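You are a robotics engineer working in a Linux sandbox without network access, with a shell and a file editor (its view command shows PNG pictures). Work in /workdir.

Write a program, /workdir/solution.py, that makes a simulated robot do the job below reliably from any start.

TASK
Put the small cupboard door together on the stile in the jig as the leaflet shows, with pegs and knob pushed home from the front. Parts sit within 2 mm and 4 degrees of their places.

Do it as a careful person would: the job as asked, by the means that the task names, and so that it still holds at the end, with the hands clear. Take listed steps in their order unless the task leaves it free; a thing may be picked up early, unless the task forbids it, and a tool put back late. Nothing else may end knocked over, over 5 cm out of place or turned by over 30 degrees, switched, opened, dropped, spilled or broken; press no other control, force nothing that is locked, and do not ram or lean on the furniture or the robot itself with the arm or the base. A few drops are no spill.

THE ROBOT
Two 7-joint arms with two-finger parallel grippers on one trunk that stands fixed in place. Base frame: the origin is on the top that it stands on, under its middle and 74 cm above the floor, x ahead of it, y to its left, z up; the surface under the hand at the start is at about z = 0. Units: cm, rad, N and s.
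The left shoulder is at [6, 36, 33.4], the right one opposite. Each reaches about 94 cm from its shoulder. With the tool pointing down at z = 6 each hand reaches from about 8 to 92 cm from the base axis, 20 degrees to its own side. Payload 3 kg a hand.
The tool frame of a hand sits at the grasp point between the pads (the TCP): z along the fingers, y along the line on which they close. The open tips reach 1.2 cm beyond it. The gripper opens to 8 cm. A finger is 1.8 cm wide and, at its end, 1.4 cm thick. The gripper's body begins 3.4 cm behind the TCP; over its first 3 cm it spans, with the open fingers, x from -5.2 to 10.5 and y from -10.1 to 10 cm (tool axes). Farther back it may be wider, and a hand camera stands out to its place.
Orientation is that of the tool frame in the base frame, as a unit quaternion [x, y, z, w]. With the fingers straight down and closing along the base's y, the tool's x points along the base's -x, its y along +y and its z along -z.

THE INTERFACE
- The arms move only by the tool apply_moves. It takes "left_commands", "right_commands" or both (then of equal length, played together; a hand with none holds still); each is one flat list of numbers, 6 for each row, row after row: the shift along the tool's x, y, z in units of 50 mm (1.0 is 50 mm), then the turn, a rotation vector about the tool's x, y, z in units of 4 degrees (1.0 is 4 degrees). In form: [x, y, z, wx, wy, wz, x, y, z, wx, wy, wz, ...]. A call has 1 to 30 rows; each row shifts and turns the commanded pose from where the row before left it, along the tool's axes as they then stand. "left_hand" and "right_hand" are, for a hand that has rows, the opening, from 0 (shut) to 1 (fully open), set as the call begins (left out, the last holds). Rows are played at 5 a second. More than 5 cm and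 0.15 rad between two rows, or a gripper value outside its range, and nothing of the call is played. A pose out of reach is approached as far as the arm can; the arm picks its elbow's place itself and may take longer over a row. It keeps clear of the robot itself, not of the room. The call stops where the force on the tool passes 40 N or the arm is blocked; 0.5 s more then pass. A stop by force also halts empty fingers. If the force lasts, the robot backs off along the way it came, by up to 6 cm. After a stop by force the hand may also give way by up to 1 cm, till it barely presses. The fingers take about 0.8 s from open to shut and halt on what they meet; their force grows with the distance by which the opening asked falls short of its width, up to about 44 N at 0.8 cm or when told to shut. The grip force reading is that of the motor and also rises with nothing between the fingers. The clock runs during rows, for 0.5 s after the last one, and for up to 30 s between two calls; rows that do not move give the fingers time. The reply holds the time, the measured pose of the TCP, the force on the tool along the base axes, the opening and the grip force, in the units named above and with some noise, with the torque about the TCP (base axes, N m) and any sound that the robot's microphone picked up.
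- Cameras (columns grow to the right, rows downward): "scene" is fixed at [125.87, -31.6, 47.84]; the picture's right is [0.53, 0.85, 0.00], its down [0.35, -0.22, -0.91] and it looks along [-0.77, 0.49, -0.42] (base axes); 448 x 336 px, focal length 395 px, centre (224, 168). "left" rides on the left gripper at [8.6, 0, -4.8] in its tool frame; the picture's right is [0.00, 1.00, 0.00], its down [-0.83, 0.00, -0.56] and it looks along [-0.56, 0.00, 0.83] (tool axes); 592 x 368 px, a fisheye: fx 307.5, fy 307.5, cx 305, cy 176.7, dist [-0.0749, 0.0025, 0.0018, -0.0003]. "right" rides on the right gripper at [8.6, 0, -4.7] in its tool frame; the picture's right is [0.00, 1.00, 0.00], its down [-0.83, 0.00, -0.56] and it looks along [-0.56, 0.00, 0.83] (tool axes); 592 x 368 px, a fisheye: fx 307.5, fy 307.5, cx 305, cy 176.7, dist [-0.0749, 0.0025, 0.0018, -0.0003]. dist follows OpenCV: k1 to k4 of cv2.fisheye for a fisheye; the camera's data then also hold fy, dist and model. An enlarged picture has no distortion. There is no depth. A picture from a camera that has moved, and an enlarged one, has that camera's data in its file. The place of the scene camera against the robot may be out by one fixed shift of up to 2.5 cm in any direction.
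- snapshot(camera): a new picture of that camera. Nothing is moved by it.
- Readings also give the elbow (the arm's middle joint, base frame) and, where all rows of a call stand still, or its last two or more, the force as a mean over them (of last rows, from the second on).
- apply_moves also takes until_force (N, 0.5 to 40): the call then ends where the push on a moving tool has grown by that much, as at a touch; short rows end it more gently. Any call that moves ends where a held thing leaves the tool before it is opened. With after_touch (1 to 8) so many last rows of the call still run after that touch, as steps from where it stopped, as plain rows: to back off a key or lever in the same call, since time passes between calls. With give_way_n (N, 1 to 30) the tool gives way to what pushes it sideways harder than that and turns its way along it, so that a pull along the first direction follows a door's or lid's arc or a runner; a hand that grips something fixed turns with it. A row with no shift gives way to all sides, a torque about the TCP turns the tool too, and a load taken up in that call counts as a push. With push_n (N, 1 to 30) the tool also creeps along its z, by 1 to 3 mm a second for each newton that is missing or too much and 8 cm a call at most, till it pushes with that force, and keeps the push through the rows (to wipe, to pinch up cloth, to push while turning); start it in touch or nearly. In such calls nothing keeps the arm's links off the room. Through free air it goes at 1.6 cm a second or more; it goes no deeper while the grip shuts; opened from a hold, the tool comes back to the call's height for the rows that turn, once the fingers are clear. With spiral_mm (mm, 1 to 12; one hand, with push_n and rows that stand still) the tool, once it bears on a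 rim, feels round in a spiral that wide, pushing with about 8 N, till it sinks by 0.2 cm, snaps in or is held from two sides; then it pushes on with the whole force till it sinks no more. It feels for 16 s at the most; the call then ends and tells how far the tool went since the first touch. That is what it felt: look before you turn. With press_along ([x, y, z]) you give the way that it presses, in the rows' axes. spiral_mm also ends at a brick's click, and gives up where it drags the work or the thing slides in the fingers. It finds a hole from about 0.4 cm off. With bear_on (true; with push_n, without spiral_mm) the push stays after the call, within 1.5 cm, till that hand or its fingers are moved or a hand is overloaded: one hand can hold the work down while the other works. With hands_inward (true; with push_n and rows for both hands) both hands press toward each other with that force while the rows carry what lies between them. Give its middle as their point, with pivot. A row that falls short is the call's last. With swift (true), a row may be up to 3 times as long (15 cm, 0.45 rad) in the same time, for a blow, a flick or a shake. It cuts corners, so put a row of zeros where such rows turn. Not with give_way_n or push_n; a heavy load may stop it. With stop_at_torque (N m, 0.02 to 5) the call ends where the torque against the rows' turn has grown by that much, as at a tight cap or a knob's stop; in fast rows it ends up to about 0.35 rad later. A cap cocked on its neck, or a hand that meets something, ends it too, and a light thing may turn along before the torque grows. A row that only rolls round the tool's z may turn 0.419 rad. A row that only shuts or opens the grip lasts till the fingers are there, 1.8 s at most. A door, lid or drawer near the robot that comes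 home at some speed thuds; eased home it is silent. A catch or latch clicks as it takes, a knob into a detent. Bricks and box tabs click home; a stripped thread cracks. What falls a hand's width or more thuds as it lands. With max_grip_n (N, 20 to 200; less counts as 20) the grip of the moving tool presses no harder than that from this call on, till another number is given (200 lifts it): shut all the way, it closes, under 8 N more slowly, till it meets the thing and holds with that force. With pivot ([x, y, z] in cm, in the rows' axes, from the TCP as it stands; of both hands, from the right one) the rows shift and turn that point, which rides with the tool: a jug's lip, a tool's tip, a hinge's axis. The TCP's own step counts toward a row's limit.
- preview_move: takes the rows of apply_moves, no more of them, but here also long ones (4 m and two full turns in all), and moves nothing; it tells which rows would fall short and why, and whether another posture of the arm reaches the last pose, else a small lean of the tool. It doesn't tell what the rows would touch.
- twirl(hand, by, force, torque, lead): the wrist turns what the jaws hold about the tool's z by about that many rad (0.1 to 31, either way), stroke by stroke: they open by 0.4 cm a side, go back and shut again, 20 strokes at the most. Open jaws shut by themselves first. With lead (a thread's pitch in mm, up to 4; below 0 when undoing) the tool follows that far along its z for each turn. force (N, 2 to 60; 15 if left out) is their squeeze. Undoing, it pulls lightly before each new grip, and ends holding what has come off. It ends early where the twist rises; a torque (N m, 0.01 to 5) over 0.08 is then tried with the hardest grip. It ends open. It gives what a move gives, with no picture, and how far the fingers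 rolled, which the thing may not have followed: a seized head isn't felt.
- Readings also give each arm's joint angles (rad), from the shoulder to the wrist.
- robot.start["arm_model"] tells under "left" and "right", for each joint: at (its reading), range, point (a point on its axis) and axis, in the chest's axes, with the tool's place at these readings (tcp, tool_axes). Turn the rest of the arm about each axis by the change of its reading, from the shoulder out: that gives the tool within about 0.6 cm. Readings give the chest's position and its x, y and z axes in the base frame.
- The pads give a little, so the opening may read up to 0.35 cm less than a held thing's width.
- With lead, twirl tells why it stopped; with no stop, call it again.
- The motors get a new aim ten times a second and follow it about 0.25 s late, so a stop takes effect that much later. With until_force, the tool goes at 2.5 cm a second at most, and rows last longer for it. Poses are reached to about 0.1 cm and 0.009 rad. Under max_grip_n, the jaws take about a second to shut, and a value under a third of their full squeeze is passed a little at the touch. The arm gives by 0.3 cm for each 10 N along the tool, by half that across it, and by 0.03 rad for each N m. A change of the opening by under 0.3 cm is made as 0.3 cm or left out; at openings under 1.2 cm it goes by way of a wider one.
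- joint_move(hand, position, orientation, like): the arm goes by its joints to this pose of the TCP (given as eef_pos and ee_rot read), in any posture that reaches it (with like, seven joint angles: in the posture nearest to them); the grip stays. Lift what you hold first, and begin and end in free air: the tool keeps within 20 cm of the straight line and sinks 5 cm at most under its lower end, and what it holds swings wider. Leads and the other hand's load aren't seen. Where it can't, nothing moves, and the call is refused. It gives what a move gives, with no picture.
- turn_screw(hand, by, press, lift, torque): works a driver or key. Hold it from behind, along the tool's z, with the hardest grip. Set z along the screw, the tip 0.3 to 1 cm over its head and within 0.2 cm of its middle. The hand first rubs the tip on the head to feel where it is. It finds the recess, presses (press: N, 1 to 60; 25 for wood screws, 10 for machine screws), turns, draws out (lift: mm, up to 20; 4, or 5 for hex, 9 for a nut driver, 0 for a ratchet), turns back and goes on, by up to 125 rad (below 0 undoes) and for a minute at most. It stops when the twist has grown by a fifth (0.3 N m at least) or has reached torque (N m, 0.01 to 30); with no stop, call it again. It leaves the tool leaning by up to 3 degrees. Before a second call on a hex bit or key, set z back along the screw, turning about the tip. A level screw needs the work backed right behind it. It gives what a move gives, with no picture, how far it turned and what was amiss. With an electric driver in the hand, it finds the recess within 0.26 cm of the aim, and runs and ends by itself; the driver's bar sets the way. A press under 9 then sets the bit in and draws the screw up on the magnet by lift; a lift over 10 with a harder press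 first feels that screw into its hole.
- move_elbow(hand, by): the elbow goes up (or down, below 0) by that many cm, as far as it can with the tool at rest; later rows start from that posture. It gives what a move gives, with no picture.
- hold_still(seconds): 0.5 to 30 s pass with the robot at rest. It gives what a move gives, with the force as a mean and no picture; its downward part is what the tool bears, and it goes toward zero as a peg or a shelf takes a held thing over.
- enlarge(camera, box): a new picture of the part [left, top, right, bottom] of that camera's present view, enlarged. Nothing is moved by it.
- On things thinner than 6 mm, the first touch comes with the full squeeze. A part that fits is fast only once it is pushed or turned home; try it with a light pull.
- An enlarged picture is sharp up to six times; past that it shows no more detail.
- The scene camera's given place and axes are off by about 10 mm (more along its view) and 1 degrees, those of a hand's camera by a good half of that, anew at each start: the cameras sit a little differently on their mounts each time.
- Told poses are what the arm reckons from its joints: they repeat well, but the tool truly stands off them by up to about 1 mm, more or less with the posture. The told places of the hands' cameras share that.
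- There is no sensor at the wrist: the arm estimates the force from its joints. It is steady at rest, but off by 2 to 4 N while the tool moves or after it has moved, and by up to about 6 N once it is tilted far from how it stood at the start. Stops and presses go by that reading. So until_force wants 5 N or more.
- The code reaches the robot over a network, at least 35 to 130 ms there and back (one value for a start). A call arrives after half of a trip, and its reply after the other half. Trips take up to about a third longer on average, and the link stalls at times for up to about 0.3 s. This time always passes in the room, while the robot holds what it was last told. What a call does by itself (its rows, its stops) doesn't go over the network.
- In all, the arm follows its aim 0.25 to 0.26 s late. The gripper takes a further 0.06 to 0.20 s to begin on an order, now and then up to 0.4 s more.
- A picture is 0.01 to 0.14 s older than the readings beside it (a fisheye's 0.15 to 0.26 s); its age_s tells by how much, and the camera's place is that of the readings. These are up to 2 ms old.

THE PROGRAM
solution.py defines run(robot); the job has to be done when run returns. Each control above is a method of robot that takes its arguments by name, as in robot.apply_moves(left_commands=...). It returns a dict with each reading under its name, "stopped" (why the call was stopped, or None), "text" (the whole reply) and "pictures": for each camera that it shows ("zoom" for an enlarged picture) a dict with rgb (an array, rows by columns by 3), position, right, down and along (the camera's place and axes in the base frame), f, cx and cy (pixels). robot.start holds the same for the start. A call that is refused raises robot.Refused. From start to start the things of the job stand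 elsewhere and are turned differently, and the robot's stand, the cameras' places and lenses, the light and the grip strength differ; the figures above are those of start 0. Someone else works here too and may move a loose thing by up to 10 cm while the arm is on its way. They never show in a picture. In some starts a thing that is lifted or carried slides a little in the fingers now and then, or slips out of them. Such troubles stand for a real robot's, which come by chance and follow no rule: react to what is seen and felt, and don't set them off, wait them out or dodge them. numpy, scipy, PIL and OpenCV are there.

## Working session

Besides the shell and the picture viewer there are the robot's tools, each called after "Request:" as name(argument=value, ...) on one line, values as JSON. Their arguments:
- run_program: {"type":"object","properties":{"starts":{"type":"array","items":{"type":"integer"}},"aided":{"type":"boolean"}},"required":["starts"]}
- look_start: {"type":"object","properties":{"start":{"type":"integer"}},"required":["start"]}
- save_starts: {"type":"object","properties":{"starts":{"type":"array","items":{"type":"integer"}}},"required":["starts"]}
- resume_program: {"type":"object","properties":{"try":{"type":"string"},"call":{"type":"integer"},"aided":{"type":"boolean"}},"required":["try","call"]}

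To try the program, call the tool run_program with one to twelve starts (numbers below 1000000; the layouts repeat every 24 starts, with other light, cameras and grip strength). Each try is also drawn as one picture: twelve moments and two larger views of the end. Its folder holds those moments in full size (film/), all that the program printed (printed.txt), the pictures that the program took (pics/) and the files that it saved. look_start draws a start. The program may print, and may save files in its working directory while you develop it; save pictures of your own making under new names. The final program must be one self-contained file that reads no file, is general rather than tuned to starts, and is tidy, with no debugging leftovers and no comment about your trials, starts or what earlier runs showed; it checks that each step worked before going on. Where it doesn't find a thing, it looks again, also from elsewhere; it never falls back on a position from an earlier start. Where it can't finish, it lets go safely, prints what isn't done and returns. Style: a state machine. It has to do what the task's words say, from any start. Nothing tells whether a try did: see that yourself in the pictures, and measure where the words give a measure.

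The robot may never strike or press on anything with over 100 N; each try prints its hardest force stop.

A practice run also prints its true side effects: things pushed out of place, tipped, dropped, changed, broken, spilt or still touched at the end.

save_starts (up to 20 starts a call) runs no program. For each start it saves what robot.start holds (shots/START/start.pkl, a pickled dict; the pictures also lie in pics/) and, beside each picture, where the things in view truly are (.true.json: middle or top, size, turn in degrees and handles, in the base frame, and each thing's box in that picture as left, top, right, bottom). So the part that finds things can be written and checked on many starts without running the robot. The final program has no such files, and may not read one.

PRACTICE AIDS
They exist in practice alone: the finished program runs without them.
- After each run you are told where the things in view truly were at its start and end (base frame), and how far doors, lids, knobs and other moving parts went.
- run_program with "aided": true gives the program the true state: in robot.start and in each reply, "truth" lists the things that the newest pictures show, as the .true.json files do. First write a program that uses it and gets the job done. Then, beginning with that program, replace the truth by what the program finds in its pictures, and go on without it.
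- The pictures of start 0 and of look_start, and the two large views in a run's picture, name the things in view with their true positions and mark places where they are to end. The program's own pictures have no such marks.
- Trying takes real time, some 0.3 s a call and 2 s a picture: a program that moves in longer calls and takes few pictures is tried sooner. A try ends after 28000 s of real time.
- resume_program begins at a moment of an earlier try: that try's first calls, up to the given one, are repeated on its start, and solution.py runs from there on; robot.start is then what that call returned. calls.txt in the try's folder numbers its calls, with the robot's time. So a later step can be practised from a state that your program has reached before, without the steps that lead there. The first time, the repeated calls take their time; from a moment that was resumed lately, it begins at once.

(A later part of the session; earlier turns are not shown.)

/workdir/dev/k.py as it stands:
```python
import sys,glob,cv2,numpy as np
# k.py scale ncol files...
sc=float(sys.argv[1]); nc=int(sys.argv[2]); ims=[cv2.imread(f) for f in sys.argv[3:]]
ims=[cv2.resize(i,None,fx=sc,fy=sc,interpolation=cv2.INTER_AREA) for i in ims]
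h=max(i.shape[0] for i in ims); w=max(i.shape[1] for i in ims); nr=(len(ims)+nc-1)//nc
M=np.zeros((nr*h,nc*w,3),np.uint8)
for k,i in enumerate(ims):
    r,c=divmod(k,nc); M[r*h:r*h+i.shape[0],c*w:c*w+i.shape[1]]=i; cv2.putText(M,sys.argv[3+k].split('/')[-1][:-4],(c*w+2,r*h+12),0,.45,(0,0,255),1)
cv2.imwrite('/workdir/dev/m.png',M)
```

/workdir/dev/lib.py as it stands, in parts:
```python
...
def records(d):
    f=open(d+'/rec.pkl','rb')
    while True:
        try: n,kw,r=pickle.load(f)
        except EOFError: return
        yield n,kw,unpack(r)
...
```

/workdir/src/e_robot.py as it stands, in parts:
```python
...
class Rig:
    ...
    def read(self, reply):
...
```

Request:
run_program(starts=[19,23], aided=true)

```text
start 19: the program ran to its end; ended at 213 s after 153 calls; force stops 0; side effects: door rail middle is still touched; picture: runs/017_start19/film.png
truly, at the start (base frame, cm): knob stile middle [54.8, 8.1, 3.0], turned 135.0 degrees; end rail middle [63.8, -12.0, 2.4], turned -52.0 degrees; middle rail middle [76.9, -14.6, 2.4], turned -16.0 degrees; end rail middle [62.1, -26.8, 2.4], turned 149.0 degrees; cherry door panel middle [26.5, 15.2, 6.5], turned 135.0 degrees; cherry door panel middle [21.2, 9.9, 6.5], turned 135.0 degrees; walnut peg middle [41.8, 21.3, 3.2], turned 135.0 degrees; walnut peg middle [38.6, 24.5, 3.2], turned 135.0 degrees; walnut peg middle [35.5, 27.7, 3.2], turned 135.0 degrees; walnut peg middle [32.3, 30.9, 3.2], turned 135.0 degrees; walnut door knob middle [32.7, 21.4, 3.2], turned 135.0 degrees; hinge stile middle [43.5, -3.2, 6.0], turned 135.0 degrees; door board middle [47.0, 0.4, 3.6], turned 135.0 degrees
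truly, at the end (base frame, cm): knob stile middle [54.8, 8.1, 3.0], turned 135.0 degrees; end rail middle [63.8, -12.0, 2.4], turned -52.0 degrees; middle rail middle [44.4, -3.2, 17.2], turned -45.0 degrees; end rail middle [62.1, -26.8, 2.4], turned 149.0 degrees; cherry door panel middle [26.5, 15.2, 6.5], turned 135.0 degrees; cherry door panel middle [21.2, 9.9, 6.5], turned 135.0 degrees; walnut peg middle [41.8, 21.3, 3.2], turned 135.0 degrees; walnut peg middle [38.6, 24.5, 3.2], turned 135.0 degrees; walnut peg middle [35.5, 27.7, 3.2], turned 135.0 degrees; walnut peg middle [32.3, 30.9, 3.2], turned 135.0 degrees; walnut door knob middle [32.7, 21.4, 3.2], turned 135.0 degrees; hinge stile middle [43.5, -3.2, 6.0], turned 135.0 degrees; door board middle [47.0, 0.4, 3.6], turned 135.0 degrees; cupboard door leaflet middle [24.3, -23.4, 13.3], turned 131.0 degrees
Not done: middle rail, end rail, end rail, panel, panel, knob stile, peg, peg, peg, peg, knob (the rail does not go in)
real 441 cpu 38

start 23: the program ran to its end; ended at 620 s after 449 calls; force stops 0; side effects: none; picture: runs/017_start23/film.png
truly, at the start (base frame, cm): knob stile middle [54.8, 15.2, 3.0], turned 135.0 degrees; end rail middle [71.4, 1.6, 2.4], turned -118.0 degrees; middle rail middle [64.9, -16.4, 2.4], turned -147.0 degrees; end rail middle [57.3, -2.6, 2.4], turned -14.0 degrees; cherry door panel middle [26.5, 22.3, 6.5], turned 135.0 degrees; cherry door panel middle [21.2, 17.0, 6.5], turned 135.0 degrees; walnut peg middle [41.8, 28.4, 3.2], turned 135.0 degrees; walnut peg middle [38.7, 31.6, 3.2], turned 135.0 degrees; walnut peg middle [35.5, 34.7, 3.2], turned 135.0 degrees; walnut peg middle [32.3, 37.9, 3.2], turned 135.0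 degrees; walnut door knob middle [32.7, 28.5, 3.2], turned 135.0 degrees; hinge stile middle [43.5, 3.9, 6.0], turned 135.0 degrees; door board middle [47.0, 7.4, 3.6], turned 135.0 degrees
truly, at the end (base frame, cm): knob stile middle [43.5, 3.9, 18.2], turned 135.0 degrees; end rail middle [36.4, 11.0, 12.1], turned -45.0 degrees; middle rail middle [43.5, 3.9, 12.1], turned 135.0 degrees; end rail middle [50.5, -3.1, 12.1], turned 135.0 degrees; cherry door panel middle [47.0, 0.4, 12.1], turned 135.0 degrees; cherry door panel middle [39.9, 7.5, 12.1], turned -45.0 degrees; walnut peg middle [51.0, -2.6, 6.3], turned 136.0 degrees; walnut peg middle [36.9, 11.5, 6.3], turned 136.0 degrees; walnut peg middle [51.1, -2.6, 17.9], turned 136.0 degrees; walnut peg middle [37.0, 11.6, 17.9], turned 136.0 degrees; walnut door knob middle [32.6, 28.5, 3.2], turned 139.0 degrees; hinge stile middle [43.5, 3.9, 6.0], turned 135.0 degrees; door board middle [47.0, 7.4, 3.6], turned 135.0 degrees; cupboard door leaflet middle [24.6, -20.0, 13.3], turned 130.0 degrees
Not done: peg, knob (no press yet)
real 1258 cpu 86
```

```bash
cd /workdir; sed -n '/lead/,$p' runs/017_start19/log.txt | cut -c1-170 | head -24; echo; sed -n '/===== panel/,$p' runs/017_start23/log.txt | grep -v "seek [a-z]* 0.[89][0-9]* \[" | cut -c1-190
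```

```text
[64 t118] lead 2.0
[64 t118] ===== middle rail right 2.0 True x [ 0.    -0.501 -0.866] z [ 0.001  0.866 -0.501] at [-0.005  4.294 12.131]
[69 t137] seek rail 0.92 [ 0.014 -0.004  0.042  0.002 -0.007 -0.001]
[74 t144] shut 3.16 3.2 [0.8 0.1 2.5]
[82 t157] seek rail 0.76 0.89 [-0.028 -0.001  0.192  0.001 -0.002  0.003]
[82 t157] measure rail:0.89/545 door 0.79 hand [ 0.012 -0.002  0.083 -0.    -0.004  0.002] board [-0.015 -0.071  0.03 ]
[87 t160] seek rail 0.6 0.8 0.79 0.79 [ 0.071 -0.059 -0.217 -0.02  -0.002 -0.001]
[87 t160] measure rail:0.93/536 door 0.78 hand [ 0.01  -0.005  0.038 -0.009  0.001 -0.001] board [-0.368 -0.185 -0.061]
[92 t166] pushed 10 left 2.117 [0.42 2.38 2.03] [-0.011 -0.001  0.019  0.004 -0.008 -0.   ]
[94 t166] !!! trouble in INSERT the rail does not go in
[94 t166] --- RECOVER
[99 t170] seek rail 0.9 [-0.02   0.011  0.101  0.002 -0.011  0.004]
[99 t170] measure rail:0.91/542 door 0.8 hand [ 0.006  0.013  0.091  0.002 -0.01   0.004] board [0.022 0.083 0.074]
[104 t173] seek rail 0.85 [ 0.067 -0.013 -0.126 -0.005  0.001 -0.   ]
[104 t173] measure rail:0.93/545 door 0.8 hand [ 0.022 -0.004  0.084 -0.004 -0.003 -0.002] board [ 0.012 -0.021 -0.126]
[109 t178] pushed 10 left 2.164 [0.779 2.318 1.132] [ 0.022 -0.047 -0.037  0.001  0.005  0.001]
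[111 t178] !!! trouble in INSERT the rail does not go in
[111 t178] --- RECOVER
[117 t183] seek rail 0.85 [-0.03   0.038  0.056  0.001 -0.01   0.002]
[117 t183] measure rail:0.88/546 door 0.8 hand [ 0.017  0.041  0.067  0.    -0.013  0.001] board [0.058 0.025 0.096]
[123 t187] seek rail 0.68 0.7 0.72 0.68 [ 0.196  0.091 -0.607  0.018 -0.004  0.003]
[123 t187] measure rail:0.79/519 door 0.85 hand [ 0.185  0.096 -0.468  0.024 -0.016  0.006] board [-0.069 -0.52   0.078]
[128 t193] pushed 10 left 2.146 [1.764 1.479 0.625] [ 0.035 -0.052 -0.06  -0.001  0.002  0.001]
[130 t193] !!! trouble in INSERT the rail does not go in

[175 t269] ===== panel right 0.8 True x [-1.     0.005 -0.003] z [ 0.003  0.002 -1.   ] at [-5.069  4.985 15.138]
[183 t282] seek panel 0.82 0.82 0.81 0.81 [-0.056  0.084  0.014 -0.     0.014 -0.003]
[189 t291] shut 1.24 1.3 [ 0.2  0.  -0.1]
[198 t302] measure panel:0.86/389 door 0.83 hand [ 0.049 -0.105 -0.132 -0.007 -0.001  0.013] board [ 0.08  -0.041  0.004]
[203 t306] measure panel:0.88/424 door 0.88 hand [ 0.069 -0.093 -0.013 -0.01   0.     0.013] board [-0.025 -0.008 -0.049]
[209 t319] pushed 10 left -0.052 [0.704 1.134 1.399] [ 0.014 -0.169  0.002  0.001  0.     0.004]
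[215 t327] out panel -0.028 0.87 0.51 0.76 0.49 0.31 0.25 0.19 0.33
[215 t327] !!! trouble in CHOOSE no hand can get at the panel
[215 t327] --- RECOVER
[216 t330] !!! trouble in CHOOSE no hand can get at the panel
[216 t330] --- RECOVER
[217 t332] !!! trouble in CHOOSE no hand can get at the panel
[217 t332] --- RECOVER
[218 t334] ===== panel right 3.1 True x [ 0.966 -0.    -0.26 ] z [-0.26   0.006 -0.966] at [ 4.982  4.923 15.117]
[231 t351] shut 1.24 1.3 [ 0.9 -0.3  0. ]
[239 t362] measure panel:0.93/379 door 0.87 hand [ 0.085  0.07   0.426  0.    -0.017  0.009] board [ 0.116 -0.02  -0.02 ]
[243 t365] measure panel:0.88/394 door 0.89 hand [ 0.081  0.069  0.458  0.001 -0.016  0.012] board [-0.041 -0.028 -0.036]
[249 t378] pushed 10 left -0.044 [-0.074  0.92   0.398] [ 0.045  0.03  -0.011 -0.003  0.003  0.005]
[257 t392] out panel -0.054 0.88 0.31 0.51 0.38 0.2 0.47 0.26 0.4
[257 t392] ===== knob stile left 0.4 True x [ 1.    -0.006  0.   ] z [ 0.    -0.001 -1.   ] at [ 0.027  5.068 18.626]
[269 t408] shut 1.98 2.0 [-2.5  0.2  2.4]
[279 t418] seek stile 0.79 0.78 0.79 0.79 [-0.042 -0.05   0.16  -0.002  0.001 -0.003]
[279 t418] measure stile:0.90/497 door 0.87 hand [ 0.003 -0.05   0.133 -0.001 -0.003 -0.003] board [-0.047 -0.135 -0.12 ]
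[283 t422] seek stile 0.8 0.81 0.81 0.81 [ 0.042 -0.052 -0.018 -0.01   0.    -0.003]
[283 t422] measure stile:0.90/494 door 0.88 hand [-0.107 -0.061  0.088  0.001 -0.006 -0.003] board [-0.03   0.006 -0.024]
[288 t428] pushed 10 left 1.769 [-0.212 -0.071 -0.4  ] [-0.127 -0.006 -0.001 -0.005 -0.001 -0.002]
[291 t433] pushed 18 left 0.029 [ 0.998  0.16  14.199] [ 0.022  0.046  0.     0.003 -0.011  0.   ]
[297 t442] out knob stile 0.071 0.69 0.63 0.17 0.23 0.17 0.19 0.14 0.2
[297 t442] ===== peg left 0.8 True x [ 0.001 -0.768 -0.641] z [-0.     0.641 -0.768] at [-9.932  2.091  6.508]
[302 t449] seek peg 0.75 0.75 0.75 0.75 [-0.059  0.039 -0.133 -0.    -0.002  0.018]
[306 t455] shut 1.16 1.3 [0.3 1.  0.1]
[313 t463] measure peg:0.85/138 door 0.93 hand [-0.098 -0.044 -0.082 -0.008  0.005 -0.011] board [ 0.037 -0.081  0.021]
[318 t467] seek peg 0.72 0.57 0.54 0.55 [ 0.021 -0.088 -0.024 -0.008 -0.001 -0.011]
[318 t467] measure peg:0.69/143 door 0.9 hand [-0.095 -0.09  -0.099 -0.012  0.008 -0.015] board [-0.018  0.067 -0.06 ]
[323 t474] pushed 10 left 0.115 [ 1.062 -0.35  -1.7  ] [-0.064  0.038 -0.077 -0.001  0.006 -0.002]
[326 t476] pushed 18 left 0.038 [ 1.589 -9.894  0.798] [-0.123  0.031 -0.145 -0.    -0.002 -0.001]
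[335 t487] out peg 0.023 0.69 0.5 0.32 0.23 0.1 0.17 0.21 0.08
[335 t487] ===== peg left 1.1 True x [-0.003 -0.769 -0.639] z [ 0.001  0.639 -0.769] at [10.031  2.152  6.469]
[340 t496] seek peg 0.75 0.73 0.74 0.73 [-0.042  0.066 -0.065 -0.017 -0.02   0.038]
[348 t507] shut 1.16 1.3 [ 0.   1.1 -1.1]
[355 t513] seek peg 0.55 0.86 [-0.157 -0.041 -0.12   0.006 -0.001  0.008]
[355 t513] measure peg:0.83/169 door 0.82 hand [-0.17  -0.039 -0.114  0.008  0.001  0.011] board [-0.002 -0.039  0.036]
[361 t518] seek peg 0.79 0.81 0.8 0.79 [-0.006 -0.05   0.003  0.022  0.013  0.004]
[361 t518] measure peg:0.80/169 door 0.8 hand [-0.181 -0.046 -0.107  0.023  0.014  0.006] board [ 0.048  0.062 -0.012]
[366 t526] pushed 10 left 0.002 [ 0.917 -3.86  -2.35 ] [-0.056 -0.022 -0.066 -0.001  0.001 -0.001]
[375 t535] out peg 0.033 0.66 0.53 0.31 0.25 0.1 0.18 0.21 0.13
[375 t535] ===== peg left 0.9 True x [ 0.003 -0.772 -0.635] z [ 0.002  0.635 -0.772] at [-10.014   2.293  18.069]
[381 t544] seek peg 0.74 0.73 0.75 0.75 [-0.091  0.024 -0.096 -0.028 -0.016  0.052]
[385 t551] shut 1.16 1.3 [ 1.2 -0.9 -0.1]
[394 t560] seek peg 0.8 0.83 [-0.015 -0.082 -0.056  0.013  0.029  0.   ]
[394 t560] measure peg:0.82/167 door 0.88 hand [-0.033 -0.083 -0.046  0.011  0.029 -0.002] board [0.074 0.089 0.039]
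[397 t563] measure peg:0.84/165 door 0.91 hand [ 0.04  -0.072 -0.063  0.001  0.023 -0.002] board [0.013 0.082 0.027]
[402 t569] pushed 10 left -0.395 [ 0.986 -1.421  2.098] [ 0.001  0.039  0.001  0.005 -0.004  0.006]
[411 t578] out peg 0.085 0.67 0.57 0.35 0.16 0.25 0.2 0.25 0.15
[411 t578] ===== peg left 0.9 True x [-0.001 -0.766 -0.643] z [ 0.003  0.643 -0.766] at [10.013  2.213 18.131]
[417 t586] seek peg 0.75 0.77 0.76 0.76 [-0.037  0.066  0.01  -0.     0.016  0.063]
[422 t593] shut 1.16 1.3 [ 2.3  1.2 -1.1]
[430 t601] seek peg 0.82 0.82 [ 0.024 -0.069 -0.133 -0.006  0.011 -0.007]
[430 t601] measure peg:0.81/178 door 0.84 hand [ 0.013 -0.07  -0.127 -0.008  0.011 -0.009] board [ 0.085 -0.114 -0.102]
[436 t606] seek peg 0.81 0.82 [ 0.016 -0.059 -0.034  0.007  0.001 -0.01 ]
[436 t606] measure peg:0.83/180 door 0.89 hand [ 0.034 -0.061 -0.164  0.004  0.011 -0.014] board [-0.051  0.034  0.052]
[441 t613] pushed 10 left -0.34 [ 1.782 -2.042 -3.297] [-0.07   0.035 -0.082 -0.001 -0.001 -0.001]
[449 t620] out peg 0.224 0.39 0.59 0.37 0.3 0.29 0.3 0.19 0.15
[449 t620] --- PRESS
[449 t620] --- FINISH
```

```bash
cd /workdir; sed -n '1,/lead/p' runs/017_start19/log.txt | cut -c1-200 | head -8; python3 dev/k.py 0.85 1 runs/017_start19/k/0082_measure.jpg runs/017_start19/k/0087_measure.jpg
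```

```text
[0 t0] --- SURVEY
[32 t44] [-0.577 -0.326 -0.262 -0.001 -0.009  0.008] [-0.184  0.43  -1.858 -0.006 -0.016 -0.007] [-0.602  1.2    0.794  0.006  0.015  0.013] 0.02 0.02 0.01 0.03 0.03 0.03 0.03 0.01 0.0 0.0
[32 t44] board board:0.90/2000 hinge:0.95/1875 stile:0.97/1472 panel:0.81/246 panel:0.79/260
[32 t44] found rail [-20.589  -3.124   2.43    0.13    2.155   2.157]
[32 t44] found rail [-29.841   8.565   2.421   0.258  -2.091  -2.094]
[32 t44] found rail [-31.711 -10.623   2.41    0.509  -1.934  -1.935]
[32 t44] --- SORT
[35 t59] seek rail 0.97 [ 0.036 -0.094 -0.02  -0.01  -0.005 -0.006]
```

View /workdir/dev/m.png

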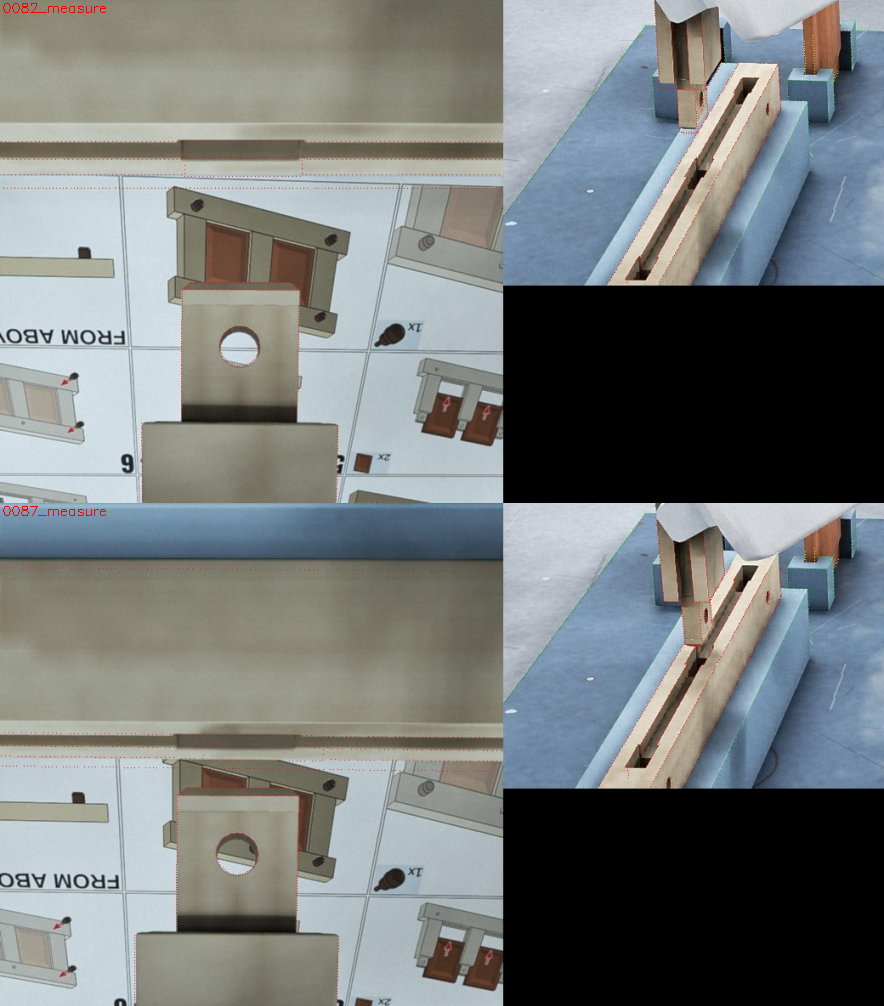

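```bash
cd /workdir; ls runs/017_start23/k | tail -22 | grep jpg | tr '\n' ' '; python3 dev/k.py 0.62 2 runs/017_start23/k/0430_measure.jpg runs/017_start23/k/0436_measure.jpg runs/017_start23/k/0443_pushed.jpg runs/017_start23/k/0449_verify.jpg runs/017_start23/k/0279_measure.jpg runs/017_start23/k/0198_measure.jpg; grep -h -o "sound[^\"]*" runs/017_start23/log.txt | head; python3 - <<'E'
exec(open('/workdir/dev/lib.py').read())
for i,(n,kw,r) in enumerate(records('/workdir/runs/017_start23')):
    if isinstance(r,dict) and any(w in r['text'] for w in ('click','thud','heard','sound','microphone')): print(i,n,[l for l in r['text'].split('\n') if any(w in l for w in ('click','thud','heard','sound','microphone'))])
E
```

```text
0375_verify.jpg 0381_refit.jpg 0394_measure.jpg 0397_measure.jpg 0404_pushed.jpg 0411_verify.jpg 0417_refit.jpg 0430_measure.jpg 0436_measure.jpg 0443_pushed.jpg 0449_verify.jpg 
```

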